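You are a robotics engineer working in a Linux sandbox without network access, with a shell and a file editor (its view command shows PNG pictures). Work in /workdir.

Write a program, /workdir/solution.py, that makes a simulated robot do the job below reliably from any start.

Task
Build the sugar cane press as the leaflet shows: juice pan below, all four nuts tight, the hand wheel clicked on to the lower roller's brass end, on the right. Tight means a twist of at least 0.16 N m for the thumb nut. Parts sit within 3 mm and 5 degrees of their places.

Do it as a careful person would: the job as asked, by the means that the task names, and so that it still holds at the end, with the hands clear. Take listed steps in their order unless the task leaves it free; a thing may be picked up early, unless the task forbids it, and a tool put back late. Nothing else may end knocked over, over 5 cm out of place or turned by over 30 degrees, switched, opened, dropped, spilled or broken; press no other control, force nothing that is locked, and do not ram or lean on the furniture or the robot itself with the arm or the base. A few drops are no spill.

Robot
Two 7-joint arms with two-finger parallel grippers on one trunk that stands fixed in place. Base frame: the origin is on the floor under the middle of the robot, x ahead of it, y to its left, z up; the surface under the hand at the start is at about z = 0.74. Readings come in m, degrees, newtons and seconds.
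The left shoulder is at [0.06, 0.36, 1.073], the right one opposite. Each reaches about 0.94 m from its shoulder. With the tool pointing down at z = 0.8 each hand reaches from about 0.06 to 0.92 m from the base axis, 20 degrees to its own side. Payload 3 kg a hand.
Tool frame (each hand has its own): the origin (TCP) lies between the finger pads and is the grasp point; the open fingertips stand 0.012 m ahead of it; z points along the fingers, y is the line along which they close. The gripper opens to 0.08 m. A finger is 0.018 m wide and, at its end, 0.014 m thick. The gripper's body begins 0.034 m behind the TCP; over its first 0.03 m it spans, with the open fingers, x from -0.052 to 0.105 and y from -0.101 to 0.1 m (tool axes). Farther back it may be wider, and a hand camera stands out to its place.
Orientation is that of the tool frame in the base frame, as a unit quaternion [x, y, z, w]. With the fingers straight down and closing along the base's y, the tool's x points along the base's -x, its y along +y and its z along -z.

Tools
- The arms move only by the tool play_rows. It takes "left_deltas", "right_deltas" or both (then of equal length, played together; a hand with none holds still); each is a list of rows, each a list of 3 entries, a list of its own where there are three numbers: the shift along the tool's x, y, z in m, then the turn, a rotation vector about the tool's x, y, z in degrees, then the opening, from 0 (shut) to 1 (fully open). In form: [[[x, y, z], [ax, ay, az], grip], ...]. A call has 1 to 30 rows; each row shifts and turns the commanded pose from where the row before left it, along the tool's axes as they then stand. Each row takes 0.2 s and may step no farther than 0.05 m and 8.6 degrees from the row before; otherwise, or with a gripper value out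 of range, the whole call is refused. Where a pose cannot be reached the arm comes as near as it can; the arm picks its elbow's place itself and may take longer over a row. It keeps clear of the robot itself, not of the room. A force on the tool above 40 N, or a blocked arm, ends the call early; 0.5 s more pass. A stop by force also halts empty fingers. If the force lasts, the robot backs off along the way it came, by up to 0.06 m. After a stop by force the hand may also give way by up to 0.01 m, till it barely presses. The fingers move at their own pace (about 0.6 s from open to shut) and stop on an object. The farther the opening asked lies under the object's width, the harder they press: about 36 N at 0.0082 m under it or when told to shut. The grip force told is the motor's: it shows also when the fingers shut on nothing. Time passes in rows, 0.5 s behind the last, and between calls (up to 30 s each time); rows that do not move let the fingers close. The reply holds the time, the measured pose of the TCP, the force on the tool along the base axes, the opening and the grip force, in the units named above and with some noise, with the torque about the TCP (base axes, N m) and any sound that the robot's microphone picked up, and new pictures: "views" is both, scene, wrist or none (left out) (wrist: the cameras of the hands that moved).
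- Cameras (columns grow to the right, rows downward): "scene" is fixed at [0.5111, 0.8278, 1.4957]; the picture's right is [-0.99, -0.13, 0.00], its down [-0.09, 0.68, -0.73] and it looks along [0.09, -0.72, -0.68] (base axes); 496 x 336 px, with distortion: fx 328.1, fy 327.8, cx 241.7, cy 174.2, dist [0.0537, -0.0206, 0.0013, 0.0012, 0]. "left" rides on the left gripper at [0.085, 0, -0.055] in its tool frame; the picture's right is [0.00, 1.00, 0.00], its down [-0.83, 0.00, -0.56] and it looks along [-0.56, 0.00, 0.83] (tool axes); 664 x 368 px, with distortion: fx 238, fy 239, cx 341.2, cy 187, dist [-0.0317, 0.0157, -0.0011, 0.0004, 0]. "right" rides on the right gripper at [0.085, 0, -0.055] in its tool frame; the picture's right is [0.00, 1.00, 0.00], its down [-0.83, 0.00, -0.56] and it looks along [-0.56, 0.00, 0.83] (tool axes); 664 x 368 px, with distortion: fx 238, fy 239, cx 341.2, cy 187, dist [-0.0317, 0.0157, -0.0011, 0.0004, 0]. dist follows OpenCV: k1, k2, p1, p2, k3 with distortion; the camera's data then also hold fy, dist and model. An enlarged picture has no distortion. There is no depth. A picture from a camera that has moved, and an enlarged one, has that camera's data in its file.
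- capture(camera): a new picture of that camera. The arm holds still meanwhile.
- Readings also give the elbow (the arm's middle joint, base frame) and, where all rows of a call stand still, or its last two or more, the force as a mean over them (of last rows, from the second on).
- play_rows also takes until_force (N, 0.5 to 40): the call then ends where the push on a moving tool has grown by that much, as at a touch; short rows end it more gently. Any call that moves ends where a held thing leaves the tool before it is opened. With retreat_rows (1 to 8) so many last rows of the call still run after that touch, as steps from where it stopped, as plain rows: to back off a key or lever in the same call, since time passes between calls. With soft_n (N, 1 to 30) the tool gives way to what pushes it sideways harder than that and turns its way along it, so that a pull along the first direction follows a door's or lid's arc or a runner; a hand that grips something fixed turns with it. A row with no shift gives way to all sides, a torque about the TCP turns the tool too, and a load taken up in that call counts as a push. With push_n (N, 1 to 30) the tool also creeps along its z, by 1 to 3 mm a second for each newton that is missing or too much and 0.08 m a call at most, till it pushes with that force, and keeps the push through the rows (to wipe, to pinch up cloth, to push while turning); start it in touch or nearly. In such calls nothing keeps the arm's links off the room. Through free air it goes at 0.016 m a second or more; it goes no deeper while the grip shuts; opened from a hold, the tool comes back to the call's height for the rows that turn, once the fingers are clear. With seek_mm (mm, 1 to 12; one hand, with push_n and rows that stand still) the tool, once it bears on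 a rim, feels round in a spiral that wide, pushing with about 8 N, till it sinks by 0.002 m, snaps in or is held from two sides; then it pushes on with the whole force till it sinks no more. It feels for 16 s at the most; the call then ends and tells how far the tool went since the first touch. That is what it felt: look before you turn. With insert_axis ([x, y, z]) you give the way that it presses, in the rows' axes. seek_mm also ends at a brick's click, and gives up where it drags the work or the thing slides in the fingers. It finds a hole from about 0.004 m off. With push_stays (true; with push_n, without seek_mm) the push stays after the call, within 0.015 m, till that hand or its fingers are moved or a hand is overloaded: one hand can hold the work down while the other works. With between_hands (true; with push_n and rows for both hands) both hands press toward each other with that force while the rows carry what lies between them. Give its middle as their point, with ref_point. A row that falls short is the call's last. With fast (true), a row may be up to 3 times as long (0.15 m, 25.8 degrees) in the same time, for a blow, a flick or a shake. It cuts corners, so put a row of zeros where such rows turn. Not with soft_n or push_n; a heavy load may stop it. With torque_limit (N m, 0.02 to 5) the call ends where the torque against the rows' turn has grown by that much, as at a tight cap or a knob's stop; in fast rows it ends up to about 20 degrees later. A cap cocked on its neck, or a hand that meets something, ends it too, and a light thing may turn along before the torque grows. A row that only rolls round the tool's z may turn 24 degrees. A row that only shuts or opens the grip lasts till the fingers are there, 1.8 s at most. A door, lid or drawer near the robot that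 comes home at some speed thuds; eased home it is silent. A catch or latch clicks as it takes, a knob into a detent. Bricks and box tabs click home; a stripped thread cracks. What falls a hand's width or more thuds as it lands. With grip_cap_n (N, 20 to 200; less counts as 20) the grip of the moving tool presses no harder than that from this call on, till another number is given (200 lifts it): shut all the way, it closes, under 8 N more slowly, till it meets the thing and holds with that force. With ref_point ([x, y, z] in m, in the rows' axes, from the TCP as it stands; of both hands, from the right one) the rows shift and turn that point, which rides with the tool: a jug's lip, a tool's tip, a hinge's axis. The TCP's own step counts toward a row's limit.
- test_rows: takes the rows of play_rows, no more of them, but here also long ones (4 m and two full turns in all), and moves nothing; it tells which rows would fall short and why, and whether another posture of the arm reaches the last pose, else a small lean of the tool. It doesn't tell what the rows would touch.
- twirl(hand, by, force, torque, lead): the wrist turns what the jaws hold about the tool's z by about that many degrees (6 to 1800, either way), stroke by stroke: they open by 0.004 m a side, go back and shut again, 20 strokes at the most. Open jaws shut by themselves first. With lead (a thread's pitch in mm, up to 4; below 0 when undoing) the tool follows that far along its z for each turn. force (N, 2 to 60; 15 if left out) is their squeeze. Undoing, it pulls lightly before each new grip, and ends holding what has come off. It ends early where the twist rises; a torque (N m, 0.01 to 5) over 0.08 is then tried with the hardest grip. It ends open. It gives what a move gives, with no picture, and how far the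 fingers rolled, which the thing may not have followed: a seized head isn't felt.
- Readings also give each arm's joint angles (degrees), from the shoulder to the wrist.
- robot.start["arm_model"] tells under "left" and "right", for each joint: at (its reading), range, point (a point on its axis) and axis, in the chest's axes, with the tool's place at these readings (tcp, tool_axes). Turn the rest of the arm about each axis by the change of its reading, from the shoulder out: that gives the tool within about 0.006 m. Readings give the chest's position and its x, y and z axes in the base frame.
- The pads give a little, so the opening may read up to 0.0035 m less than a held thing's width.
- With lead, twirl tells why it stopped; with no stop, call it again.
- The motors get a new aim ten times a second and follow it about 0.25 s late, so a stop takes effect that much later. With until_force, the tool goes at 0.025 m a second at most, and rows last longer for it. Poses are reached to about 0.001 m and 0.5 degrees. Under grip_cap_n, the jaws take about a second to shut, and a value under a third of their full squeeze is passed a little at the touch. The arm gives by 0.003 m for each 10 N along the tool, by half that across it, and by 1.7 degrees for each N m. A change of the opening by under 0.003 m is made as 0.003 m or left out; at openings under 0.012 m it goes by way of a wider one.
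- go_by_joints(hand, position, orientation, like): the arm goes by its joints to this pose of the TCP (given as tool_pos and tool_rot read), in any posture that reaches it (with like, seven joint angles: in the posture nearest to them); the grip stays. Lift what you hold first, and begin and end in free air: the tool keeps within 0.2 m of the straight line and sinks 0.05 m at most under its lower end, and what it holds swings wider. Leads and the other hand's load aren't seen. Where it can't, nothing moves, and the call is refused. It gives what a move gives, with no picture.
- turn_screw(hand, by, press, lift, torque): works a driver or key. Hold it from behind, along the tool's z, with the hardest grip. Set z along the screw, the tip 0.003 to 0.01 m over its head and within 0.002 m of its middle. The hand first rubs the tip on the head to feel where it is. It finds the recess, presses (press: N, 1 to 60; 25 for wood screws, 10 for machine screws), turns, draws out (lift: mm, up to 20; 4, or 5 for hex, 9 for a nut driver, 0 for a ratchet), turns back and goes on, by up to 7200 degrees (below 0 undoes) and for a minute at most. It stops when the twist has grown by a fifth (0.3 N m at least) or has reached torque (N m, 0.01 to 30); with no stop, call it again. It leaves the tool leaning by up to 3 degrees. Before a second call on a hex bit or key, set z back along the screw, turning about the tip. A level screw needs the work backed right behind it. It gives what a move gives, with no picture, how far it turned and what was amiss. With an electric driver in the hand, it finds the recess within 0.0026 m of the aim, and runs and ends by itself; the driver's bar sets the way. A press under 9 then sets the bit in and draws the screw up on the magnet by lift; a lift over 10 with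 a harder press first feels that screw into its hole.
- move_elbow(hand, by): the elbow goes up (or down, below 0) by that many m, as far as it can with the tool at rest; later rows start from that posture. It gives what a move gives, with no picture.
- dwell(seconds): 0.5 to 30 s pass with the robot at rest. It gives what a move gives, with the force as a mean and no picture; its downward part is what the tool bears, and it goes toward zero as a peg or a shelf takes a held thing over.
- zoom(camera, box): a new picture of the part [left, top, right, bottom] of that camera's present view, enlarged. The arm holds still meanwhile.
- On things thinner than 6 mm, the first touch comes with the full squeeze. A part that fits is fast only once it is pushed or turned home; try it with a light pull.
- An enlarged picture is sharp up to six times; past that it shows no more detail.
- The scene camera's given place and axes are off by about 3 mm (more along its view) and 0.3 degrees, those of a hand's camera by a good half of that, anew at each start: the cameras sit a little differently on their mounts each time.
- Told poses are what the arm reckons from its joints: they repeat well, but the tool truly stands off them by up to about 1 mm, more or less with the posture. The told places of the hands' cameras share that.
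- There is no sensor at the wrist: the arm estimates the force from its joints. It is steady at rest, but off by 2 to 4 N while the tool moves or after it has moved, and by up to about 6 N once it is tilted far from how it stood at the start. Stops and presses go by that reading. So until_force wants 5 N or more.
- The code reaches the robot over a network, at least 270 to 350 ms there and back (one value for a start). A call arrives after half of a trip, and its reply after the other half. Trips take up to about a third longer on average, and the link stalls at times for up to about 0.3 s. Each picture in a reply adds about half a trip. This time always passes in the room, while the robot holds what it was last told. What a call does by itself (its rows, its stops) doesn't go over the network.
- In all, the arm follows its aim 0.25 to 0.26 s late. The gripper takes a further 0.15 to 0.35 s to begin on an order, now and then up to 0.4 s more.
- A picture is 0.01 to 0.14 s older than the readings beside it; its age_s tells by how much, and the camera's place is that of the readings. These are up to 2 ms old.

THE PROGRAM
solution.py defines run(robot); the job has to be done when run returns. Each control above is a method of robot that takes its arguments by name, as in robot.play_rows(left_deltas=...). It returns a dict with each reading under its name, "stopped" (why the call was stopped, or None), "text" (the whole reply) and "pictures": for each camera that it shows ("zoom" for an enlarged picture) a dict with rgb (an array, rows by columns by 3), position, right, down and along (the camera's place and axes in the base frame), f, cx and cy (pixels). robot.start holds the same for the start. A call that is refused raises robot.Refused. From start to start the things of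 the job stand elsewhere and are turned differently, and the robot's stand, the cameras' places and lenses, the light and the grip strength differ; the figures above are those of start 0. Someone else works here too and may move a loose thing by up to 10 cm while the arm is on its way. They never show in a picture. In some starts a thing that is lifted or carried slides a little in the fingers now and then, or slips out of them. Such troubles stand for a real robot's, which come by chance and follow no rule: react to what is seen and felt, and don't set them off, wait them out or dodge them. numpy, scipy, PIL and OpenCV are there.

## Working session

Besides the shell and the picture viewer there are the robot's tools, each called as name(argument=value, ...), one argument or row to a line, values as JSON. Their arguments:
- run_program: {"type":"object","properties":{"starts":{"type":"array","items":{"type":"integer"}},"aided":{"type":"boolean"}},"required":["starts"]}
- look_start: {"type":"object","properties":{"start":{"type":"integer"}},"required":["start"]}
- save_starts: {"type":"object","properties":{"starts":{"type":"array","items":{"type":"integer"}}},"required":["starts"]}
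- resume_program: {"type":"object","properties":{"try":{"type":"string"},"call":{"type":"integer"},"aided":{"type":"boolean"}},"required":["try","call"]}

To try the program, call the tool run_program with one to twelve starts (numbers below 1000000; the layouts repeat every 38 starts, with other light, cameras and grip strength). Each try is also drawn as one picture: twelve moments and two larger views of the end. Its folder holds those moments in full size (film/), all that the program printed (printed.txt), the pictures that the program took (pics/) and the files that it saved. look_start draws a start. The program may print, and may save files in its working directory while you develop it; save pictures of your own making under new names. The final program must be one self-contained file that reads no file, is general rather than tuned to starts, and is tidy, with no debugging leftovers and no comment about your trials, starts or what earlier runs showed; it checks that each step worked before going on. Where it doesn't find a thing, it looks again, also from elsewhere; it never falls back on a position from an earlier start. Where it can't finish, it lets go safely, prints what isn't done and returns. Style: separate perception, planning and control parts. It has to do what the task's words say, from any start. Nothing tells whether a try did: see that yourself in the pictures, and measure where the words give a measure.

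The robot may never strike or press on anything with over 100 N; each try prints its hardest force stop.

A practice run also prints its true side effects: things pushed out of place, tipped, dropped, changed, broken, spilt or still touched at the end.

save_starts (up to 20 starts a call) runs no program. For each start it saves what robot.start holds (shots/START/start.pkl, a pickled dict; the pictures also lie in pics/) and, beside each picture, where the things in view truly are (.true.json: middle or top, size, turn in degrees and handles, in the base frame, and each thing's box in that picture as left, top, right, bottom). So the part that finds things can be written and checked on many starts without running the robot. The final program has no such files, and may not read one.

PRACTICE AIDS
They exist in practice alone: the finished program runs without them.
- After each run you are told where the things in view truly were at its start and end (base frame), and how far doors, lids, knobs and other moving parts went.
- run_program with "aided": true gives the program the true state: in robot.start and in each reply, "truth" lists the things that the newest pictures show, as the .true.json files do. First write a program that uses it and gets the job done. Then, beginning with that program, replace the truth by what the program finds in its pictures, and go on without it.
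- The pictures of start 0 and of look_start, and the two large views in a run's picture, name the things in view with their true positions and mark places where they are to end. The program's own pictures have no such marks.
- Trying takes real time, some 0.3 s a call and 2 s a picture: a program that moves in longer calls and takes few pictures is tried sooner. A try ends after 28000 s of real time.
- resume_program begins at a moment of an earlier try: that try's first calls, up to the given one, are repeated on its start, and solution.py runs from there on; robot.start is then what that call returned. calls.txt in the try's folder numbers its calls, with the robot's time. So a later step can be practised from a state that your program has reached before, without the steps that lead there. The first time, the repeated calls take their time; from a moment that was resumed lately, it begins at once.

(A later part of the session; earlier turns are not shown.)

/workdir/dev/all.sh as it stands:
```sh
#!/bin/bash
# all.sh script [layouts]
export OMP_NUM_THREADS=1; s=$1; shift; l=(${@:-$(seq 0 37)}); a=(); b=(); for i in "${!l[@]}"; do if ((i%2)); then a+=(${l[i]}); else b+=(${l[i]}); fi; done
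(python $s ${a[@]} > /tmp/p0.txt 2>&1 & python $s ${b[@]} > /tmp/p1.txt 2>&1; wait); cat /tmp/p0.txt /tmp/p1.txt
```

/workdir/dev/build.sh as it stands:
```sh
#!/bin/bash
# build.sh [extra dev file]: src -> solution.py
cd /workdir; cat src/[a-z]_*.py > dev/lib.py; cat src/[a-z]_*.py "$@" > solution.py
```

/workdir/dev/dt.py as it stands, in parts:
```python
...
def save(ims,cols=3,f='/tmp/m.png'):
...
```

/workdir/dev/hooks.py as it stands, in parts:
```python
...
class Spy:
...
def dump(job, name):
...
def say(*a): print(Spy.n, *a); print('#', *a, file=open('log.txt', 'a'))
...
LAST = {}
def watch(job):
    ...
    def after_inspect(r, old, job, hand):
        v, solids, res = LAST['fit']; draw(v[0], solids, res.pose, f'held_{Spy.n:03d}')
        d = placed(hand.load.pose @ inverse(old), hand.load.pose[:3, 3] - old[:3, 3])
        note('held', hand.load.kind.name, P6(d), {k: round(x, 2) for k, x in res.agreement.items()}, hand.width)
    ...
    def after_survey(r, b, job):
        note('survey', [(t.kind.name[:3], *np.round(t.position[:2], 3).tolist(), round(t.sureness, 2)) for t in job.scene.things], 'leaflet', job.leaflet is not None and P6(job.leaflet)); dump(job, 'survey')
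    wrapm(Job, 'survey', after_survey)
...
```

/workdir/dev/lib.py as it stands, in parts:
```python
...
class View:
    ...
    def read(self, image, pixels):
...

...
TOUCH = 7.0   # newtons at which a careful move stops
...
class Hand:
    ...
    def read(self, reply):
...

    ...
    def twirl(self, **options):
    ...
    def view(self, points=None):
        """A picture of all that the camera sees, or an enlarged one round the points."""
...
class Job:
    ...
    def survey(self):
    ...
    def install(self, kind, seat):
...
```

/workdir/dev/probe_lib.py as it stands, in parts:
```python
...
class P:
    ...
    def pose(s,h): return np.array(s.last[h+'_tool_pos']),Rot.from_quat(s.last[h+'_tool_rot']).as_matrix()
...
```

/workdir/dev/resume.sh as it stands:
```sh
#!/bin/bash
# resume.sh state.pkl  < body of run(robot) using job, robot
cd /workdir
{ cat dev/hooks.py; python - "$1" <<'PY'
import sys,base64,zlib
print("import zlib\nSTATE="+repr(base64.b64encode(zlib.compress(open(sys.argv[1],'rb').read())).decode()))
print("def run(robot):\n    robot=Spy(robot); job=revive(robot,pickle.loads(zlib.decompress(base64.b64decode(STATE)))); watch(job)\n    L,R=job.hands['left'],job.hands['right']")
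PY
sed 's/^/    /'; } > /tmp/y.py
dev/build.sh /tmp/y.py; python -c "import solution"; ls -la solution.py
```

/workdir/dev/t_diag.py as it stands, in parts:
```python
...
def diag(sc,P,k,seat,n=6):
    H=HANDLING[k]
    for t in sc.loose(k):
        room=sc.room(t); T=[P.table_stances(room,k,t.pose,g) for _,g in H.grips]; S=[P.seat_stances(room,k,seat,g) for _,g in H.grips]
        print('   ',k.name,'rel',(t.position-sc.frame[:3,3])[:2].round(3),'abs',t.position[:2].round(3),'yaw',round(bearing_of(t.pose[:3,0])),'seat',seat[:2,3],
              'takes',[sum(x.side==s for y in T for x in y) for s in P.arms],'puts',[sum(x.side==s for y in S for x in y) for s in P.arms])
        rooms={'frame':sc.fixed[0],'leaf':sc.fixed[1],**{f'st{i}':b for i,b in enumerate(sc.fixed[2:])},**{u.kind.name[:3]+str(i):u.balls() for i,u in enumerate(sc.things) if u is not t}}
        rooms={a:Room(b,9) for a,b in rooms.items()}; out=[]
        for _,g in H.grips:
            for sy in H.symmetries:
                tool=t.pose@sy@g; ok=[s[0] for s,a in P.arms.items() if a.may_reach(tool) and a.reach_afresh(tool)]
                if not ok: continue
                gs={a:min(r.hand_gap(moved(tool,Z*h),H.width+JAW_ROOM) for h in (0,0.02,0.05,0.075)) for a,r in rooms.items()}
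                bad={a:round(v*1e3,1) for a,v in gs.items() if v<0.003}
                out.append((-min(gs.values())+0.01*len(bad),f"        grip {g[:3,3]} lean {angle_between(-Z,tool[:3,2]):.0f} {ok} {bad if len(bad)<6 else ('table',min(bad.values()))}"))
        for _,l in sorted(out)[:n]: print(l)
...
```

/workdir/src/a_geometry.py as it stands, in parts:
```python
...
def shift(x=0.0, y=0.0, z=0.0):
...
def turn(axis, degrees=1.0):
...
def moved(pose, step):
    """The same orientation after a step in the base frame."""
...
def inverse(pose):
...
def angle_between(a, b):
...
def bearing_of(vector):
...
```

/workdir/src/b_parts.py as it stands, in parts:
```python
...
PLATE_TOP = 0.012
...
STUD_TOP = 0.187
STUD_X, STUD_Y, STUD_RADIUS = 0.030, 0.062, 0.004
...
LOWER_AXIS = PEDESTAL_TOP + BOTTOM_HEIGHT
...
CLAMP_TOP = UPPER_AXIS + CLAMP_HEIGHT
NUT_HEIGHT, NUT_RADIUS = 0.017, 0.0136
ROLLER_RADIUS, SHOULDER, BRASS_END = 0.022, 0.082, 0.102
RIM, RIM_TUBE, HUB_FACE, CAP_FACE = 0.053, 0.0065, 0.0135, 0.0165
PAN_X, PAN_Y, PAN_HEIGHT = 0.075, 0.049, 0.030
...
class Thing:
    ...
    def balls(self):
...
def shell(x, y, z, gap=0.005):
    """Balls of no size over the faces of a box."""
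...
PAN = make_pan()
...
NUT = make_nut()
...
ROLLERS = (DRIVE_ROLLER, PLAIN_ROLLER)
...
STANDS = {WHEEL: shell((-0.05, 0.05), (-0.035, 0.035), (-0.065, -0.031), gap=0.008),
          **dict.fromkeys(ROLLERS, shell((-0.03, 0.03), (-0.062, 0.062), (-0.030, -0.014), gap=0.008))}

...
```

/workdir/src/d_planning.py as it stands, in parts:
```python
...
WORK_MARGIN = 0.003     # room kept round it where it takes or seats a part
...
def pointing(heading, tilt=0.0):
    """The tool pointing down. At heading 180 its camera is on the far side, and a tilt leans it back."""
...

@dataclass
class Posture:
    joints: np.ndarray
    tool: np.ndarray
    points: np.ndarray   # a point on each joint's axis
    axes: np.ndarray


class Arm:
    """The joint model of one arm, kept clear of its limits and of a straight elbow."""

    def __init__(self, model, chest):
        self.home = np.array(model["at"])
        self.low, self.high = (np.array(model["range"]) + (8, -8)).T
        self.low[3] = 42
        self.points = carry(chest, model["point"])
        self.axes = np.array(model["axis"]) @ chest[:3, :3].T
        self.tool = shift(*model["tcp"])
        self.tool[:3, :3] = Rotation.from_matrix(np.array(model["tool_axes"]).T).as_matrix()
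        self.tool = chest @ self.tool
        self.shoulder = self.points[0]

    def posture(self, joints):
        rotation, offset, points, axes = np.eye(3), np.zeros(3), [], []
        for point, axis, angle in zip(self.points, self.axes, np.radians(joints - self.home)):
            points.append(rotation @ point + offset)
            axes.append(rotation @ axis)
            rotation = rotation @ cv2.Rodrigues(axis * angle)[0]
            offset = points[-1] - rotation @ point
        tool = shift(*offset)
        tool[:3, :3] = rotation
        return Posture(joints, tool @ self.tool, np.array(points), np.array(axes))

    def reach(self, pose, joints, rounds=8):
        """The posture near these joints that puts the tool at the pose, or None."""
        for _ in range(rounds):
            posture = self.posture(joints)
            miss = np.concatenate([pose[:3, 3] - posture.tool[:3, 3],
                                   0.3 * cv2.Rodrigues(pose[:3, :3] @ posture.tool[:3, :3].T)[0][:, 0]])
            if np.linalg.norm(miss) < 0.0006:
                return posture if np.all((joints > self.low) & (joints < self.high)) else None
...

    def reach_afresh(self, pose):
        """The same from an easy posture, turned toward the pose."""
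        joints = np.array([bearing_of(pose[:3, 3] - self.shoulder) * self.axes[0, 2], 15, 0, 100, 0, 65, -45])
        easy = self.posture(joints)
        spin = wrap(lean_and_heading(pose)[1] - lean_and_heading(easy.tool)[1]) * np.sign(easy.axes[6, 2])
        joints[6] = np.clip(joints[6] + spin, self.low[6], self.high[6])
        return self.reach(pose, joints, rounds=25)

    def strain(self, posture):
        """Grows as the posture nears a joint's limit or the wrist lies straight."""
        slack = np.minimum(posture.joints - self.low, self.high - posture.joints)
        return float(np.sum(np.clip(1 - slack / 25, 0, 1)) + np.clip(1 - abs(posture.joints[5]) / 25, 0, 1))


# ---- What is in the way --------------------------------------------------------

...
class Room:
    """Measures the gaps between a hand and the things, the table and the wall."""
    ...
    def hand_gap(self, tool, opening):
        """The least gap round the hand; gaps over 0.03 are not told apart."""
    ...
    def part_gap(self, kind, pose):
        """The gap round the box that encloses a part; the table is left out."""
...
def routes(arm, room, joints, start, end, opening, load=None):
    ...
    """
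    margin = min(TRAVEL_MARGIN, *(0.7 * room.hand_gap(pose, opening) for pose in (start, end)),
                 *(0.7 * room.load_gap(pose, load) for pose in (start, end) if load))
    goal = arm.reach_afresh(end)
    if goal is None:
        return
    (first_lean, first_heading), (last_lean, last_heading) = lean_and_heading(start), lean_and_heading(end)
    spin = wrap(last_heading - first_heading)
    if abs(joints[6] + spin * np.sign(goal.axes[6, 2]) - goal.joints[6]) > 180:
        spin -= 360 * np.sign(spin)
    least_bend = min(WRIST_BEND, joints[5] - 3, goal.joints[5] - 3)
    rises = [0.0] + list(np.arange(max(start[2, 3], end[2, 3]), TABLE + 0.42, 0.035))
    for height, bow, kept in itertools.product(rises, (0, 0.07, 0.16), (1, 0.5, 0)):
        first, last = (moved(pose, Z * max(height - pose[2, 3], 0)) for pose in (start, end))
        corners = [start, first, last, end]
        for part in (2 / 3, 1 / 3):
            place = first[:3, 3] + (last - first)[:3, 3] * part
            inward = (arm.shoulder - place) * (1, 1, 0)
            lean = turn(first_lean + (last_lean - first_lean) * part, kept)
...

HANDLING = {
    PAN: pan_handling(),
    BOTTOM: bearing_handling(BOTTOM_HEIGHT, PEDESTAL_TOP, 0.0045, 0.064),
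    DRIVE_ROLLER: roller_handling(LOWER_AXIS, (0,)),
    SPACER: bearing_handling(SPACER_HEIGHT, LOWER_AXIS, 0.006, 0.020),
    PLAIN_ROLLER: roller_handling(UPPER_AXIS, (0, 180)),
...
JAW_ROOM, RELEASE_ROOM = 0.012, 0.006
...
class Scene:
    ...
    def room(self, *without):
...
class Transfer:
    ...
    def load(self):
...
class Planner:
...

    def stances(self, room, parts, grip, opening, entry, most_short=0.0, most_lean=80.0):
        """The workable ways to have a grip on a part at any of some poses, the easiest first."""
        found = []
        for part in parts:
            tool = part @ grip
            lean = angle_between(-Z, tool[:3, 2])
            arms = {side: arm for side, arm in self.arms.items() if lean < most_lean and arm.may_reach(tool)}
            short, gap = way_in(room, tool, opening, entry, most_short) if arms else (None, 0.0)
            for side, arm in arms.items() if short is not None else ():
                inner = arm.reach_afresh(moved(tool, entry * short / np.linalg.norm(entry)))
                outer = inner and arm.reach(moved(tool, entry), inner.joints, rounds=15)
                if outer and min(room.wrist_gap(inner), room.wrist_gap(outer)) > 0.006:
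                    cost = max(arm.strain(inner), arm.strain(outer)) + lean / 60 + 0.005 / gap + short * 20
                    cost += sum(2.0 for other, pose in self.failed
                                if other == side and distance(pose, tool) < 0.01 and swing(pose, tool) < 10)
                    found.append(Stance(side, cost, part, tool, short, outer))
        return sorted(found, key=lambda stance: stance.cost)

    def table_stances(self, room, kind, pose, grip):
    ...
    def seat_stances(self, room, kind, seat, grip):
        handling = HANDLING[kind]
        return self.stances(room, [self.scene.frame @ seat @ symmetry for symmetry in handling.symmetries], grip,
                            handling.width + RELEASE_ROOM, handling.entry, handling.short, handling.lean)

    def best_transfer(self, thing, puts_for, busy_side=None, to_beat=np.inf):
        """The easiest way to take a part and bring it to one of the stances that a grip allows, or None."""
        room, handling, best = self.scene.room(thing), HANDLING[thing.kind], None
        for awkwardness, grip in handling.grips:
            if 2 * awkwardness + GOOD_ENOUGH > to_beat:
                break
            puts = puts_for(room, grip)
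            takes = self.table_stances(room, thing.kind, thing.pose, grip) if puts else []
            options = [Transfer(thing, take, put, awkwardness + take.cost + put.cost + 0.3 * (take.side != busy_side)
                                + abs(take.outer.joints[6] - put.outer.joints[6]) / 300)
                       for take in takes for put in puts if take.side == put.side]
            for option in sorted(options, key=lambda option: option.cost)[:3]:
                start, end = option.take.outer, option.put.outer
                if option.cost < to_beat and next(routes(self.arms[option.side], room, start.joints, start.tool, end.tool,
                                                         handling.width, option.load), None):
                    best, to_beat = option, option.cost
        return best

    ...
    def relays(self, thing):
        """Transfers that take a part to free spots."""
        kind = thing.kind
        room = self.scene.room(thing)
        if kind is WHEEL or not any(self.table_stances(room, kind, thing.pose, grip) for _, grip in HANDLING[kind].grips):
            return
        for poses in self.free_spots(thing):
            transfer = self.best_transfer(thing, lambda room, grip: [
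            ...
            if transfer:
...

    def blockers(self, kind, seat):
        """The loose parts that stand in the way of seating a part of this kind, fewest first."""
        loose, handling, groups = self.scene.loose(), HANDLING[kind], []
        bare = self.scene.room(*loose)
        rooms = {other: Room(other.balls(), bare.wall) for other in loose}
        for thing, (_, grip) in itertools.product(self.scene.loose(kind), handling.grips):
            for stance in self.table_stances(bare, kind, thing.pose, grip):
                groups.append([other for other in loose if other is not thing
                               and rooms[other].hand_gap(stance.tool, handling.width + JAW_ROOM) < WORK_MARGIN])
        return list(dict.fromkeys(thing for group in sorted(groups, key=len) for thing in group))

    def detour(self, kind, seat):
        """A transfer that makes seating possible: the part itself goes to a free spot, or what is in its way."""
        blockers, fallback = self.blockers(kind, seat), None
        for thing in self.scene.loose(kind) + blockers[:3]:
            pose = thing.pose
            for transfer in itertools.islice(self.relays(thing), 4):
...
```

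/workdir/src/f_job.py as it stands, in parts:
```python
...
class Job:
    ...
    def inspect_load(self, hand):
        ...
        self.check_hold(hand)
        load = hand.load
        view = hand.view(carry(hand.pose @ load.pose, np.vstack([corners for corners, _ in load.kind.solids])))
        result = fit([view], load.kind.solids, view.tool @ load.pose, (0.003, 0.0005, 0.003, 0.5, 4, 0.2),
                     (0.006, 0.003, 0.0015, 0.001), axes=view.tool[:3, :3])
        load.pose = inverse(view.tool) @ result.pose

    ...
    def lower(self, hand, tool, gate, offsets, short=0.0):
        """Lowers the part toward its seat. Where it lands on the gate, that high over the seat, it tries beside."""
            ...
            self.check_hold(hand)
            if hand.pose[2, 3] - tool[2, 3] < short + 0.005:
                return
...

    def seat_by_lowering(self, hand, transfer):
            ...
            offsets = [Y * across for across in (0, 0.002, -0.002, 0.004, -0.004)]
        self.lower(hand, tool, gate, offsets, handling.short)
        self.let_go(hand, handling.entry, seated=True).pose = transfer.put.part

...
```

```bash
cd /workdir; python - <<'E'
p='src/d_planning.py'; s=open(p).read()
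a=s.index('    def reach_afresh('); b=s.index('    def strain(')
s=s[:a]+'''    def reach_afresh(self, pose):
        """The same from an easy posture turned toward the pose; for a leaning tool, also with the forearm rolled."""
        found, toward = [], bearing_of(pose[:3, 3] - self.shoulder)
        for swivel, roll, bend in ((0, 0, 65), (20, -100, 40), (-20, 100, 40)):
            joints = np.array([(toward - swivel) * self.axes[0, 2], 20, swivel * self.axes[0, 2], 105, roll * self.axes[0, 2], bend, -45])
            easy = self.posture(joints)
            across = (inverse(easy.tool) @ pose)[:2, :2]
            spin = np.degrees(np.arctan2(across[1, 0] - across[0, 1], across[0, 0] + across[1, 1]))
            joints[6] = np.clip(joints[6] + spin * np.sign(easy.axes[6] @ easy.tool[:3, 2]), self.low[6], self.high[6])
            found += filter(None, [self.reach(pose, joints, rounds=25)])
            if angle_between(-Z, pose[:3, 2]) < 28 or (found and found[-1].joints[5] > 20):
                break
        return min(found, key=self.strain, default=None)

'''+s[b:]
s=s.replace("np.clip(1 - abs(posture.joints[5]) / 25, 0, 1))","np.clip(1 - posture.joints[5] / 25, 0, 1.5))")
s=s.replace('''    if abs(joints[6] + spin * np.sign(goal.axes[6, 2]) - goal.joints[6]) > 180:
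        spin -= 360 * np.sign(spin)
''','''    upright = arm.upright_roll(end) - arm.upright_roll(start, joints)
    if abs(spin * arm.roll_sign - upright) > 180:
        spin -= 360 * np.sign(spin)
''') if False else s
a=s.index('    def blockers('); b=s.index('    def detour(')
s=s[:a]+'''    def blockers(self, kind, seat):
        """The loose parts that stand in the way of seating a part of this kind, fewest first."""
        loose, handling, groups = self.scene.loose(), HANDLING[kind], []
        bare = self.scene.room(*loose)
        rooms = {other: Room(other.balls(), bare.wall) for other in loose}
        for thing, (awkwardness, grip) in itertools.product(self.scene.loose(kind), handling.grips):
            puts = self.seat_stances(bare, kind, seat, grip)
            for take, put in itertools.product(self.table_stances(bare, kind, thing.pose, grip)[:4] if puts else (), puts[:4]):
                tools = take.tool, moved(put.tool, Z * put.short)
                group = [other for other in loose if other is not thing and (
                    min(rooms[other].hand_gap(tool, handling.width + JAW_ROOM) for tool in tools) < WORK_MARGIN
                    or rooms[other].part_gap(kind, put.part) < 0.001)]
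                groups += [(len(group), awkwardness + take.cost + put.cost, group)] * (take.side == put.side)
        return list(dict.fromkeys(thing for *_, group in sorted(groups, key=lambda entry: entry[:2]) for thing in group))

'''+s[b:]
open(p,'w').write(s)
p='src/b_parts.py'; s=open(p).read()
s=s.replace("shell((-0.03, 0.03), (-0.062, 0.062), (-0.030, -0.014), gap=0.008)","shell((-0.028, 0.028), (-0.06, 0.06), (-0.030, -0.017), gap=0.008)"); open(p,'w').write(s)
p='src/f_job.py'; s=open(p).read()
s=s.replace("self.lower(hand, tool, gate, offsets, handling.short)","self.lower(hand, tool, gate, offsets, transfer.put.short)")
open(p,'w').write(s)
E
dev/build.sh; cd dev; ./all.sh t_plan3.py 0 2 3 5 18 20 34 10 | sort -n
```

```text
 0 ju:r2/0 bo:l4/0v60 bo:l5/40 dr:l2/0 sp:l2/0 sp:l2/0 pl:l2/0 cl:l1/0 cl:l2/0 th:r2/0 th:l2/0 th:l2/0 th:r2/0 ha:r4/60  8
 2 ju:r2/0 bo:l3/0v60 bo:l3/0v60 dr:l2/0 sp:l2/0 sp:l4/12 pl:l2/0 cl:l1/0 cl:l2/0 th:r2/0 th:l2/0 th:l2/0 th:l2/0 ha:r4/60!A  10
 3 [spa>l]ju:r2/0 bo:l5/0v60 bo:l5/40 dr:l2/0 sp:r2/0 sp:l2/0 pl:l2/0 cl:l1/0 cl:l2/0 th:l2/0 th:l2/0 th:l2/0 th:l2/0 ha:l4/60  19
 5 ju:r2/0 bo:l5/40 [spa>l]bo:l3/0v60 dr:l2/6 sp:r2/0 sp:l3/0 pl:l4/12 cl:r2/0 cl:r3/12 th:r2/0 th:l3/0 th:r2/0 th:r3/0 ha:r4/60!B  18
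10 JUI:---- bo:l6/25v64 bo:l6/25v64 dr:l2/6 sp:l3/12 sp:l2/0 PLA:---- cl:l2/0 cl:l2/0 th:l6/10 th:l3/0 th:l2/0 th:l3/0 ha:r4/60  18
18 ju:r2/0 bo:l5/40 bo:l4/0v60 dr:l3/6 sp:r2/0 sp:l3/0 pl:l3/18 cl:r2/0 cl:r2/0 th:r2/0 th:r5/5!B th:r2/0 th:r2/0 HAN:----  16
20 ju:r2/0 [bot>l]bo:r4/0v60 [bot>l!A]bo:l3/0v60 dr:l2/6 sp:r2/0 sp:r2/0 pl:l2/6 cl:r2/0 cl:l2/0 th:r2/0 th:r2/0 th:r2/0 THU:---- HAN:----  22
34 ju:r2/0 bo:r5/40!B BOT:---- dr:l2/6 sp:r2/0 sp:l2/0 pl:l2/12 cl:r2/0 [cla>r]cl:l2/0 th:r3/0 th:l3/0 th:r2/0 th:r3/0 ha:r4/60  14
```

```bash
cd /workdir; cat > /tmp/x.py <<'E'
def run(robot):
    robot=Spy(robot); job=Job(robot); watch(job)
    job.survey()
    for kind in list(HANDLING)[:6]:
        for seat in HANDLING[kind].seats: job.install(kind,seat)
    job.install(NUT,HANDLING[NUT].seats[0]); hand=job.hands[job.busy]; hand.view(); dump(job,'nuton')
    for by in (720,1800,1800):
        r=hand.twirl(by=by,lead=1.25,torque=0.22); say(r['text'][-700:]); hand.view()
        if r['stopped']: break
    dump(job,'twirled')
E
cat dev/hooks.py /tmp/x.py > /tmp/y.py; dev/build.sh /tmp/y.py
```

```text
(no output)
```

run_program(
  starts=[0,2],
)

```text
start 0: the program crashed; ended at 221 s after 119 calls; force stops 0; side effects: cp drive is still touched; picture: runs/012_start0/film.png
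truly, at the start (base frame, m): juice pan middle [0.738, -0.286, 0.755], turned 87.0 degrees; bottom bearing middle [0.53, 0.339, 0.751], turned 8.0 degrees; bottom bearing middle [0.607, 0.463, 0.751], turned 43.0 degrees; spacer bearing middle [0.548, 0.247, 0.765], turned 96.0 degrees; spacer bearing middle [0.611, 0.352, 0.765], turned 100.0 degrees; clamp bearing middle [0.539, 0.15, 0.756], turned 153.0 degrees; clamp bearing middle [0.558, -0.095, 0.756], turned 110.0 degrees; drive roller middle [0.734, 0.241, 0.77], turned 157.0 degrees; plain roller middle [0.812, 0.221, 0.77], turned 157.0 degrees; thumb nut middle [0.514, -0.03, 0.748], turned 162.0 degrees; thumb nut middle [0.663, -0.112, 0.748], turned -61.0 degrees; thumb nut middle [0.559, -0.201, 0.748], turned 154.0 degrees; thumb nut middle [0.664, -0.178, 0.748], turned -177.0 degrees; hand wheel middle [0.799, -0.146, 0.805], turned 105.0 degrees; roller rest middle [0.774, 0.238, 0.748], turned -113.0 degrees; wheel holder middle [0.798, -0.142, 0.757], turned -75.0 degrees
truly, at the end (base frame, m): juice pan middle [0.707, 0.04, 0.767], turned 90.0 degrees; bottom bearing middle [0.708, 0.103, 0.821], turned 90.0 degrees; bottom bearing middle [0.708, -0.023, 0.821], turned 90.0 degrees; spacer bearing middle [0.548, 0.247, 0.765], turned 96.0 degrees; spacer bearing middle [0.611, 0.352, 0.765], turned 100.0 degrees; clamp bearing middle [0.539, 0.15, 0.756], turned 153.0 degrees; clamp bearing middle [0.558, -0.095, 0.756], turned 110.0 degrees; drive roller middle [0.707, 0.024, 0.848], turned 179.0 degrees; plain roller middle [0.813, 0.221, 0.77], turned 157.0 degrees; thumb nut middle [0.514, -0.03, 0.748], turned 162.0 degrees; thumb nut middle [0.663, -0.112, 0.748], turned -61.0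 degrees; thumb nut middle [0.559, -0.201, 0.748], turned 154.0 degrees; thumb nut middle [0.664, -0.178, 0.748], turned -177.0 degrees; hand wheel middle [0.799, -0.146, 0.805], turned 105.0 degrees; wheel holder middle [0.798, -0.142, 0.757], turned -75.0 degrees; roller rest middle [0.774, 0.238, 0.748], turned -113.0 degrees
Trying again: the drive roller does not go down to its seat.
Traceback (most recent call last):
  File "solution.py", line 1689, in run
    for seat in HANDLING[kind].seats: job.install(kind,seat)
                                      ~~~~~~~~~~~^^^^^^^^^^^
  File "solution.py", line 1663, in g
    r = f(*a, **k)
  File "solution.py", line 1598, in install
    (self.seat_nut if kind is NUT else self.seat_by_lowering)(hand, transfer)
    ~~~~~~~~~~~~~~~~~~~~~~~~~~~~~~~~~~~~~~~~~~~~~~~~~~~~~~~~~^^^^^^^^^^^^^^^^
  File "solution.py", line 1582, in seat_by_lowering
    self.lower(hand, tool, gate, offsets, transfer.put.short)
    ~~~~~~~~~~^^^^^^^^^^^^^^^^^^^^^^^^^^^^^^^^^^^^^^^^^^^^^^^
  File "solution.py", line 1663, in g
    r = f(*a, **k)
  File "solution.py", line 1571, in lower
    raise Trouble(f"the {hand.load.kind.name} does not go down to its seat")
<run_path>.Trouble: the drive roller does not go down to its seat

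start 2: the program crashed; ended at 156 s after 87 calls; force stops 0; side effects: cp low1 is still touched; picture: runs/012_start2/film.png
truly, at the start (base frame, m): juice pan middle [0.696, -0.327, 0.755], turned 95.0 degrees; bottom bearing middle [0.64, 0.482, 0.751], turned 90.0 degrees; bottom bearing middle [0.566, 0.386, 0.751], turned -80.0 degrees; spacer bearing middle [0.533, 0.218, 0.765], turned 106.0 degrees; spacer bearing middle [0.825, 0.142, 0.765], turned 25.0 degrees; clamp bearing middle [0.518, 0.144, 0.756], turned 54.0 degrees; clamp bearing middle [0.545, -0.116, 0.756], turned -96.0 degrees; drive roller middle [0.709, 0.283, 0.77], turned -166.0 degrees; plain roller middle [0.783, 0.314, 0.77], turned -166.0 degrees; thumb nut middle [0.53, 0.013, 0.748], turned 123.0 degrees; thumb nut middle [0.514, -0.042, 0.748], turned 25.0 degrees; thumb nut middle [0.579, -0.176, 0.748], turned -68.0 degrees; thumb nut middle [0.522, -0.229, 0.748], turned 155.0 degrees; hand wheel middle [0.773, -0.2, 0.805], turned 125.0 degrees; roller rest middle [0.742, 0.304, 0.748], turned -76.0 degrees
truly, at the end (base frame, m): juice pan middle [0.707, 0.043, 0.767], turned 90.0 degrees; bottom bearing middle [0.64, 0.482, 0.751], turned 90.0 degrees; bottom bearing middle [0.713, -0.022, 0.944], turned 90.0 degrees; spacer bearing middle [0.533, 0.218, 0.765], turned 106.0 degrees; spacer bearing middle [0.825, 0.142, 0.765], turned 25.0 degrees; clamp bearing middle [0.518, 0.144, 0.756], turned 54.0 degrees; clamp bearing middle [0.545, -0.116, 0.756], turned -96.0 degrees; drive roller middle [0.709, 0.283, 0.77], turned -166.0 degrees; plain roller middle [0.783, 0.314, 0.77], turned -166.0 degrees; thumb nut middle [0.53, 0.013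, 0.748], turned 123.0 degrees; thumb nut middle [0.514, -0.042, 0.748], turned 25.0 degrees; thumb nut middle [0.579, -0.176, 0.748], turned -68.0 degrees; thumb nut middle [0.522, -0.229, 0.748], turned 155.0 degrees; hand wheel middle [0.773, -0.2, 0.805], turned 125.0 degrees; wheel holder middle [0.771, -0.197, 0.757], turned -55.0 degrees; leaflet middle [1.006, 0.062, 0.873], turned -94.0 degrees
Trying again: the bottom bearing does not go down to its seat.
Traceback (most recent call last):
  File "solution.py", line 1689, in run
    for seat in HANDLING[kind].seats: job.install(kind,seat)
                                      ~~~~~~~~~~~^^^^^^^^^^^
  File "solution.py", line 1663, in g
    r = f(*a, **k)
  File "solution.py", line 1598, in install
    (self.seat_nut if kind is NUT else self.seat_by_lowering)(hand, transfer)
    ~~~~~~~~~~~~~~~~~~~~~~~~~~~~~~~~~~~~~~~~~~~~~~~~~~~~~~~~~^^^^^^^^^^^^^^^^
  File "solution.py", line 1582, in seat_by_lowering
    self.lower(hand, tool, gate, offsets, transfer.put.short)
    ~~~~~~~~~~^^^^^^^^^^^^^^^^^^^^^^^^^^^^^^^^^^^^^^^^^^^^^^^
  File "solution.py", line 1663, in g
    r = f(*a, **k)
  File "solution.py", line 1571, in lower
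    raise Trouble(f"the {hand.load.kind.name} does not go down to its seat")
<run_path>.Trouble: the bottom bearing does not go down to its seat
```

```bash
cd /workdir; cat > dev/lg.sh <<'E'
#!/bin/bash
# lg.sh run from [to]: compact log
sed -E "s/stopped in row ([0-9]+) \([a-z]+ hand\): the force on the tool changed by as much as was asked.*/TOUCH row \1/; s/play_rows //; s/\{\} //; s/'until_force'/uf/; s/ M \[[^]]*\]//; s/ J \[[^]]*\]//" /workdir/runs/$1/log.txt | awk -v a=$2 -v b=${3:-99999} '{n=($1=="#")?$2:$1} n+0>=a && n+0<=b' | cut -c1-${W:-200}
E
chmod +x dev/lg.sh; grep '^#' runs/012_start0/log.txt | cut -c1-200| head -30; dev/lg.sh 012_start0 66 119 | grep -v '^#'
```

```text
# 17 cal left [-1.5 -0.  -1. ]mm [ 0.14 -0.05  0.04]deg [707.8  40.8 738.2]mm [-0.07 -0.09 -0.01]deg {'green': 0.8270042194092827, 'grey': 0.6567164179104478}
# 37 cal right [-0.9  0.8  0. ]mm [ 0.01  0.03 -0.  ]deg [707.9  40.4 738.1]mm [-0.02 -0.14 -0.04]deg {'green': 0.7628032345013477, 'grey': 0.7004608294930875}
# 43 survey [('thu', 0.667, -0.177, np.float64(0.83)), ('spa', 0.613, 0.353, np.float64(0.81)), ('thu', 0.562, -0.2, np.float64(0.78)), ('thu', 0.666, -0.112, np.float64(0.78)), ('jui', 0.741, -0.285,
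# 43 take right juice pan [ 0.7408 -0.2855  0.755 ] to [0.7079 0.0404 0.7651] 0.2 0.9
# 53 held juice pan [ 3.2  0.3 -1.1]mm [-0.45 -0.1   0.12]deg {'grey': 0.34} 0.0027
# 61 lowered juice pan [ 0.1 -2.2  4.2]
# 63 installed juice pan cpu 15
# 63 take left bottom bearing [0.608  0.4673 0.751 ] to [ 0.7077 -0.0216  0.8191] 0.5 2.4
# 75 held bottom bearing [ 0.2  0.1 -1. ]mm [-0.2  -0.38  0.12]deg {'hole': 1.0, 'white': 0.71} 0.0194
# 77 lowered bottom bearing [-1.  -0.6 64. ]
# 79 installed bottom bearing cpu 15
# 79 take left bottom bearing [0.5297 0.3414 0.751 ] to [0.7078 0.1024 0.8191] 1.6 2.3
# 90 held bottom bearing [ 0.7 -0.  -0.9]mm [-0.08  0.01  0.01]deg {'hole': 1.0, 'white': 0.88} 0.0197
# 92 lowered bottom bearing [-0.6 -0.1  8.2]
# 94 installed bottom bearing cpu 17
# 94 take left drive roller [0.7412 0.2529 0.77  ] to [0.7077 0.0404 0.8301] 0.7 0.7
# 104 held drive roller [  0.4  -0.  -10.1]mm [-0.02  0.12  0.35]deg {'grey': 0.46} 0.0435
67 126.9 left 9 [0.6066, 0.4658, 0.8322] F [-1.3, -1.8, 1.3] w 0.0315 0.0  
69 128.7 left 2 [0.6065, 0.4642, 0.8029] F [-0.2, -0.1, 2.5] w 0.0315 0.0  
70 131.6 left 10 {uf: 7.0} [0.6065, 0.464, 0.7576] F [0.6, -0.5, 2.2] w 0.0315 0.0  
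71 133.0 left 1 [0.6065, 0.4639, 0.7575] F [0.6, -0.5, 2.0] w 0.0195 35.9  
72 134.7 left 4 [0.6057, 0.4635, 0.8314] F [0.5, -0.3, -0.8] w 0.0195 35.8  
74 139.4 left 17 [0.7076, -0.0225, 0.961] F [-1.8, -1.3, 0.1] w 0.0194 36.1  
76 141.3 left 3 [0.7072, -0.0215, 0.9484] F [-1.0, -2.4, 1.3] w 0.0194 36.1  
77 144.5 left 12 {uf: 7.0} [0.7069, -0.0218, 0.8887] F [0.6, 0.5, 2.0] w 0.0194 35.8  
78 146.4 left 1 [0.7069, -0.0218, 0.8889] F [-1.3, 0.0, 1.0] w 0.0264 0.0  
79 148.3 left 5 [0.7075, -0.0212, 1.0241] F [0.8, -1.9, 0.6] w 0.0264 0.0  
81 152.8 left 15 [0.5256, 0.3755, 0.8325] F [-1.8, -3.7, 4.7] w 0.0324 0.0  
83 154.6 left 2 [0.5258, 0.3737, 0.8031] F [-2.5, -1.4, 5.8] w 0.0324 0.1  
84 157.4 left 10 {uf: 7.0} [0.5262, 0.374, 0.7575] F [-1.3, -0.3, 5.1] w 0.0324 0.1  
85 158.7 left 1 [0.5262, 0.374, 0.7575] F [-1.2, -0.3, 5.1] w 0.0197 36.8  
86 160.4 left 4 [0.5255, 0.3743, 0.8324] F [-2.7, -0.5, 3.0] w 0.0197 35.6  
88 167.9 left 30 [0.5487, 0.1866, 0.936] F [-1.1, 0.3, 2.1] w 0.0197 35.9  
89 170.4 left 8 [0.6731, 0.1026, 0.9613] F [-1.9, -1.5, -0.2] w 0.0197 36.0  
91 172.4 left 3 [0.6734, 0.1029, 0.9487] F [0.1, -2.5, 1.7] w 0.0197 35.9  
92 178.0 left 24 {uf: 7.0} [0.6731, 0.1027, 0.8326] F [-0.3, -1.4, 0.1] w 0.0197 35.6  
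93 179.7 left 1 [0.6732, 0.1027, 0.8327] F [-0.3, -1.4, 0.5] w 0.0267 0.1  
94 181.7 left 5 [0.6731, 0.1031, 0.9672] F [-0.7, -0.4, 0.6] w 0.0267 0.0  
96 185.6 left 12 [0.7427, 0.2561, 0.847] F [0.8, -1.1, 0.6] w 0.0557 0.1  
98 187.4 left 2 [0.7409, 0.2562, 0.8171] F [-0.1, -1.2, 2.1] w 0.0557 0.1  
99 190.3 left 10 {uf: 7.0} [0.7407, 0.256, 0.7713] F [1.6, -1.2, 2.7] w 0.0557 0.1  
100 192.3 left 1 [0.7405, 0.256, 0.7717] F [1.6, -0.8, 2.7] w 0.0435 36.0  
101 193.9 left 4 [0.7403, 0.2559, 0.846] F [-0.2, -1.0, -4.5] w 0.0435 35.6  
103 197.1 left 10 [0.7079, 0.0438, 0.961] F [-0.6, -1.0, -5.0] w 0.0435 36.0  
105 199.7 left 6 [0.7083, 0.0429, 0.8499] F [-1.3, -0.7, -2.4] w 0.0435 36.2  
106 201.6 left 7 {uf: 7.0} [0.708, 0.0435, 0.8336] F [0.2, -0.6, -4.2] w 0.0435 35.9 TOUCH row 5
107 202.8 left 2 [0.7082, 0.0432, 0.8498] F [-0.3, -2.3, -5.7] w 0.0435 36.1  
108 204.2 left 3 [0.7076, 0.0454, 0.85] F [-0.5, -0.5, -4.4] w 0.0435 36.0  
109 206.1 left 7 {uf: 7.0} [0.7074, 0.0444, 0.8335] F [0.7, -1.5, -1.9] w 0.0435 35.8 TOUCH row 5
110 207.3 left 2 [0.7071, 0.0453, 0.8494] F [0.4, -2.5, -4.0] w 0.0435 36.4  
111 208.8 left 3 [0.7074, 0.0422, 0.8497] F [0.1, 0.5, -4.8] w 0.0435 36.2  
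112 210.8 left 7 {uf: 7.0} [0.7084, 0.0418, 0.8335] F [-1.2, -0.3, -3.4] w 0.0435 35.9 TOUCH row 6
113 212.0 left 2 [0.708, 0.0417, 0.8498] F [-0.3, -2.0, -4.7] w 0.0435 36.5  
114 213.4 left 3 [0.707, 0.0474, 0.8499] F [0.5, -1.5, -4.8] w 0.0435 35.2  
115 215.2 left 7 {uf: 7.0} [0.7074, 0.0472, 0.8334] F [0.3, -1.1, -1.7] w 0.0435 36.1 TOUCH row 5
116 216.4 left 2 [0.7073, 0.047, 0.8496] F [-0.8, -1.2, -3.5] w 0.0435 35.9  
117 217.8 left 3 [0.7073, 0.0395, 0.8493] F [0.4, -1.2, -3.9] w 0.0435 35.8  
118 219.8 left 7 {uf: 7.0} [0.7076, 0.0399, 0.8334] F [-0.6, -1.0, -1.2] w 0.0433 36.1 TOUCH row 6
119 220.9 left 2 [0.7076, 0.0401, 0.8492] F [-0.6, 0.1, -5.5] w 0.0433 36.1  
```

```bash
cd /workdir; grep '^#' runs/012_start2/log.txt | cut -c1-250| head -30; dev/lg.sh 012_start2 66 76 | grep -v '^#'; cd dev; python - <<'E'
from dt import *
save([cv2.imread(f)[...,::-1] for f in sorted(glob.glob('/workdir/runs/012_start0/held*'))+sorted(glob.glob('/workdir/runs/012_start2/held*'))],2)
E
```

```text
# 17 cal left [ 1.5 -1.7 -0.2]mm [0.01 0.06 0.11]deg [706.2  40.7 737.8]mm [0.04 0.   0.03]deg {'green': 0.8517482517482518, 'grey': 0.6270627062706271}
# 37 cal right [-0.2  1.6 -3.4]mm [0.12 0.02 0.1 ]deg [707.8  40.  739.6]mm [ 0.04 -0.03 -0.19]deg {'green': 0.8024691358024691, 'grey': 0.8356589147286821}
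# 43 survey [('jui', 0.696, -0.326, np.float64(0.84)), ('thu', 0.58, -0.175, np.float64(0.82)), ('thu', 0.523, -0.227, np.float64(0.81)), ('bot', 0.565, 0.387, np.float64(0.77)), ('thu', 0.531, 0.014, np.float64(0.76)), ('dri', 0.706, 0.295, np.float
# 43 take right juice pan [ 0.6962 -0.3258  0.755 ] to [0.7078 0.0399 0.7666] 0.3 0.7
# 53 held juice pan [ 2.9  0.2 -1.3]mm [-0.48 -0.72  0.11]deg {'grey': 0.33} 0.0027
# 55 lowered juice pan [0.  0.3 1.6]
# 57 installed juice pan cpu 13
# 57 take left bottom bearing [0.5647 0.3874 0.751 ] to [ 0.7076 -0.0221  0.8205] 1.2 2.7
# 69 held bottom bearing [ 4.7  0.3 -1.8]mm [0.04 3.34 0.03]deg {'hole': 0.72, 'white': 0.2} 0.0199
66 124.1 left 4 [0.5498, 0.3836, 0.8324] F [-0.5, -0.9, 0.9] w 0.0199 40.2  
68 131.0 left 24 [0.7247, -0.0227, 0.9625] F [-2.9, -1.4, -0.2] w 0.0199 39.5  
70 133.7 left 3 [0.7283, -0.0224, 0.9505] F [-1.9, -0.3, -0.2] w 0.0199 40.6  
71 135.3 left 12 {uf: 7.0} [0.7287, -0.0216, 0.9456] F [-2.2, -1.5, -1.2] w 0.0199 40.4 TOUCH row 4
72 136.3 left 1 [0.7286, -0.0216, 0.9492] F [-1.7, -1.7, -0.8] w 0.0199 39.7  
73 137.7 left 3 [0.727, -0.0214, 0.9496] F [-1.8, -1.4, -0.2] w 0.0199 40.0  
74 139.2 left 12 {uf: 7.0} [0.7272, -0.0218, 0.9445] F [-2.1, -0.1, 1.4] w 0.0199 39.7 TOUCH row 4
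75 140.3 left 1 [0.7272, -0.0219, 0.9495] F [-2.0, -1.5, 0.1] w 0.0199 39.5  
76 141.7 left 3 [0.729, -0.0211, 0.9502] F [-2.0, -2.4, -1.5] w 0.0199 40.4  
```

View /tmp/m.png

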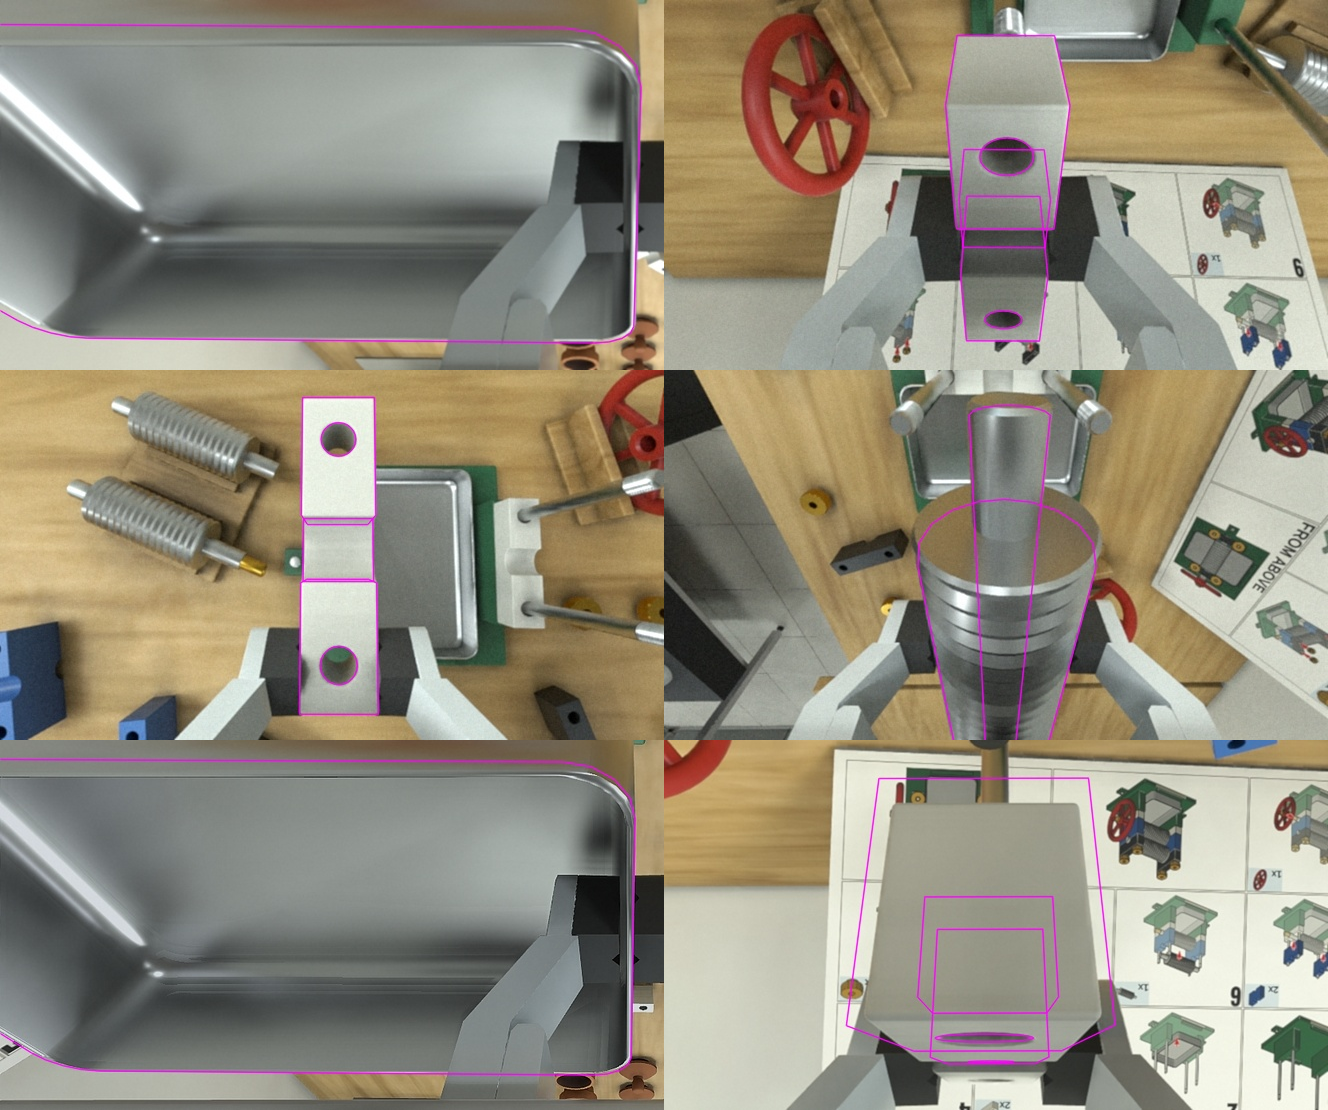

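```bash
cd /workdir; python - <<'E'
p='src/d_planning.py'; s=open(p).read()
a=s.index('@dataclass\nclass Handling'); b=s.index('HANDLING = {')
s=s[:a]+'''@dataclass
class Grip:
    pose: np.ndarray     # of the tool, in the part's axes
    awkwardness: float
    seats: bool = True   # whether it is good for seating, or only for moving the part about


@dataclass
class Handling:
    width: float         # of what the fingers close on
    grips: list
    symmetries: list     # turns of the part that change nothing
    seats: list          # its places, in the frame's axes
    entry: np.ndarray    # from a seat to where the part is lined up with it
    short: float = 0.0   # how far before its seat the hand may let go

    def __post_init__(self):
        self.grips.sort(key=lambda grip: grip.awkwardness)


def both_ways(*sizes):
    return sorted({sign * size for size in sizes for sign in SIDES}, key=abs)


def bearing_handling(height, level, depth, short):
    """Fingers on the long faces. Where the studs keep the hand out, the bearing slides the last bit down them."""
    grips = [Grip(shift(along, 0, height / 2 - depth) @ pointing(180, tilt), abs(tilt) / 60 + abs(along) * 12 + 0.4 * (tilt < 0),
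                  seats=tilt > -15)   # the camera has to look down on the holes
             for along in both_ways(0, 0.017, 0.034) for tilt in both_ways(0, 12, 25, 40, 55)]
    seats = [shift(0, side * STUD_Y, level + height / 2) for side in SIDES]
    return Handling(0.020, grips, [np.eye(4), turn(Z, 180)], seats, Z * (STUD_TOP - level + 0.018), short)


def roller_handling(level, ends):
    grips = [Grip(shift(0, -side * along, height) @ pointing(side * 90, tilt), abs(tilt) / 30 + along * 40 + height * 100)
             for along in (0.003, 0.02) for height in (0.002, 0.007) for side in SIDES for tilt in both_ways(0, 18)]
    symmetries = [turn(Z, end) @ turn(Y, roll) for end in ends for roll in both_ways(0, 6, 12, 18, 26)]
    return Handling(2 * ROLLER_RADIUS, grips, symmetries, [shift(z=level)], Z * (STUD_TOP - level + 0.034))


def pan_handling():
    """A pinch on an end wall or on a side wall."""
    pinch = PAN_HEIGHT / 2 - 0.008
    grips = [Grip(shift(0.001 - PAN_X, along, pinch) @ pointing(side * 90, tilt), abs(tilt) / 60 + abs(along) * 10)
             for side in SIDES for along in both_ways(0, 0.024) for tilt in both_ways(0, 15, 30)]
    grips += [Grip(shift(along, side * (PAN_Y - 0.001), pinch) @ pointing(180, tilt), 0.5 + abs(tilt) / 60)
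              for side in SIDES for along in both_ways(0, 0.058) for tilt in both_ways(0, 20, 40)]
    return Handling(0.002, grips, [np.eye(4), turn(Z, 180)], [shift(z=PLATE_TOP + PAN_HEIGHT / 2)], Z * 0.19)


def nut_handling():
    grips = [Grip(shift(z=0.0145 + min(abs(tilt), 10) * 0.0004 - NUT_HEIGHT / 2) @ pointing(0, tilt), abs(tilt) / 3,
                  seats=abs(tilt) <= 10) for tilt in both_ways(0, 5, 10, 22, 35, 50)]
    seats = [shift(end * STUD_X, side * STUD_Y, CLAMP_TOP + NUT_HEIGHT / 2) for end in SIDES[::-1] for side in SIDES]
    return Handling(2 * NUT_RADIUS, grips, [turn(Z, angle) for angle in range(0, 360, 15)],
                    seats, Z * (STUD_TOP - CLAMP_TOP + 0.022))


def wheel_handling():
    grips = [Grip(shift(z=RIM + 0.004) @ pointing(heading), 0) for heading in (180, 0)]
    return Handling(2 * RIM_TUBE, grips, [turn(Y, angle) for angle in range(-80, 50, 10)],
                    [shift(0, -SHOULDER - HUB_FACE, LOWER_AXIS)], -Y * 0.032, short=0.004)


'''+s[b:]
s=s.replace("most_short=0.0, most_lean=80.0):","most_short=0.0):").replace("tool = part @ grip\n","tool = part @ grip.pose\n").replace("lean < most_lean and","lean < 80 and")
s=s.replace('''        return self.stances(room, [self.scene.frame @ seat @ symmetry for symmetry in handling.symmetries], grip,
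                            handling.width + RELEASE_ROOM, handling.entry, handling.short, handling.lean)''','''        parts = [self.scene.frame @ seat @ symmetry for symmetry in handling.symmetries if grip.seats]
        return self.stances(room, parts, grip, handling.width + RELEASE_ROOM, handling.entry, handling.short)''')
s=s.replace('''        for awkwardness, grip in handling.grips:
            if 2 * awkwardness +''','''        for grip in handling.grips:
            if 2 * grip.awkwardness +''').replace("Transfer(thing, take, put, awkwardness +","Transfer(thing, take, put, grip.awkwardness +")
s=s.replace("for _, grip in HANDLING[kind].grips","for grip in HANDLING[kind].grips").replace("for thing, (awkwardness, grip) in","for thing, grip in").replace("(len(group), awkwardness +","(len(group), grip.awkwardness +")
open(p,'w').write(s)
p='src/f_job.py'; s=open(p).read()
s=s.replace('''        load = hand.load
        view = hand.view(''','''        load = hand.load
        if load.kind is PAN or load.kind in ROLLERS:
            return
        view = hand.view(''')
s=s.replace("< short + 0.005:","< (short + gate) / 2:")
open(p,'w').write(s)
p='dev/hooks.py'; s=open(p).read()
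s=s.replace("        v, solids, res = LAST['fit']; draw","        if hand.load.kind is PAN or hand.load.kind in ROLLERS: return\n        v, solids, res = LAST['fit']; draw")
s=s.replace("round(t.sureness, 2)","round(float(t.sureness), 2)")
open(p,'w').write(s)
p='dev/t_diag.py'; s=open(p).read(); s=s.replace("for _,g in H.grips]","for g in H.grips]").replace("for _,g in H.grips:","for g in [x.pose for x in H.grips]:"); open(p,'w').write(s)
E
ls runs/012_start0/*.pkl; dev/resume.sh runs/012_start0/state_094_bot.pkl <<'E'
for kind in list(HANDLING)[2:6]:
    for seat in HANDLING[kind].seats: job.install(kind,seat)
job.install(NUT,HANDLING[NUT].seats[0]); hand=job.hands[job.busy]; hand.view(); dump(job,'nuton')
for by in (720,1800,1800):
    r=hand.twirl(by=by,lead=1.25,torque=0.22); say(r['text'][-700:]); hand.view()
    if r['stopped']: break
dump(job,'twirled')
E
```

```text
runs/012_start0/state_043_survey.pkl
runs/012_start0/state_063_jui.pkl
runs/012_start0/state_079_bot.pkl
runs/012_start0/state_094_bot.pkl
-rw-r--r-- 1 agent agent 129153 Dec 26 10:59 solution.py
```

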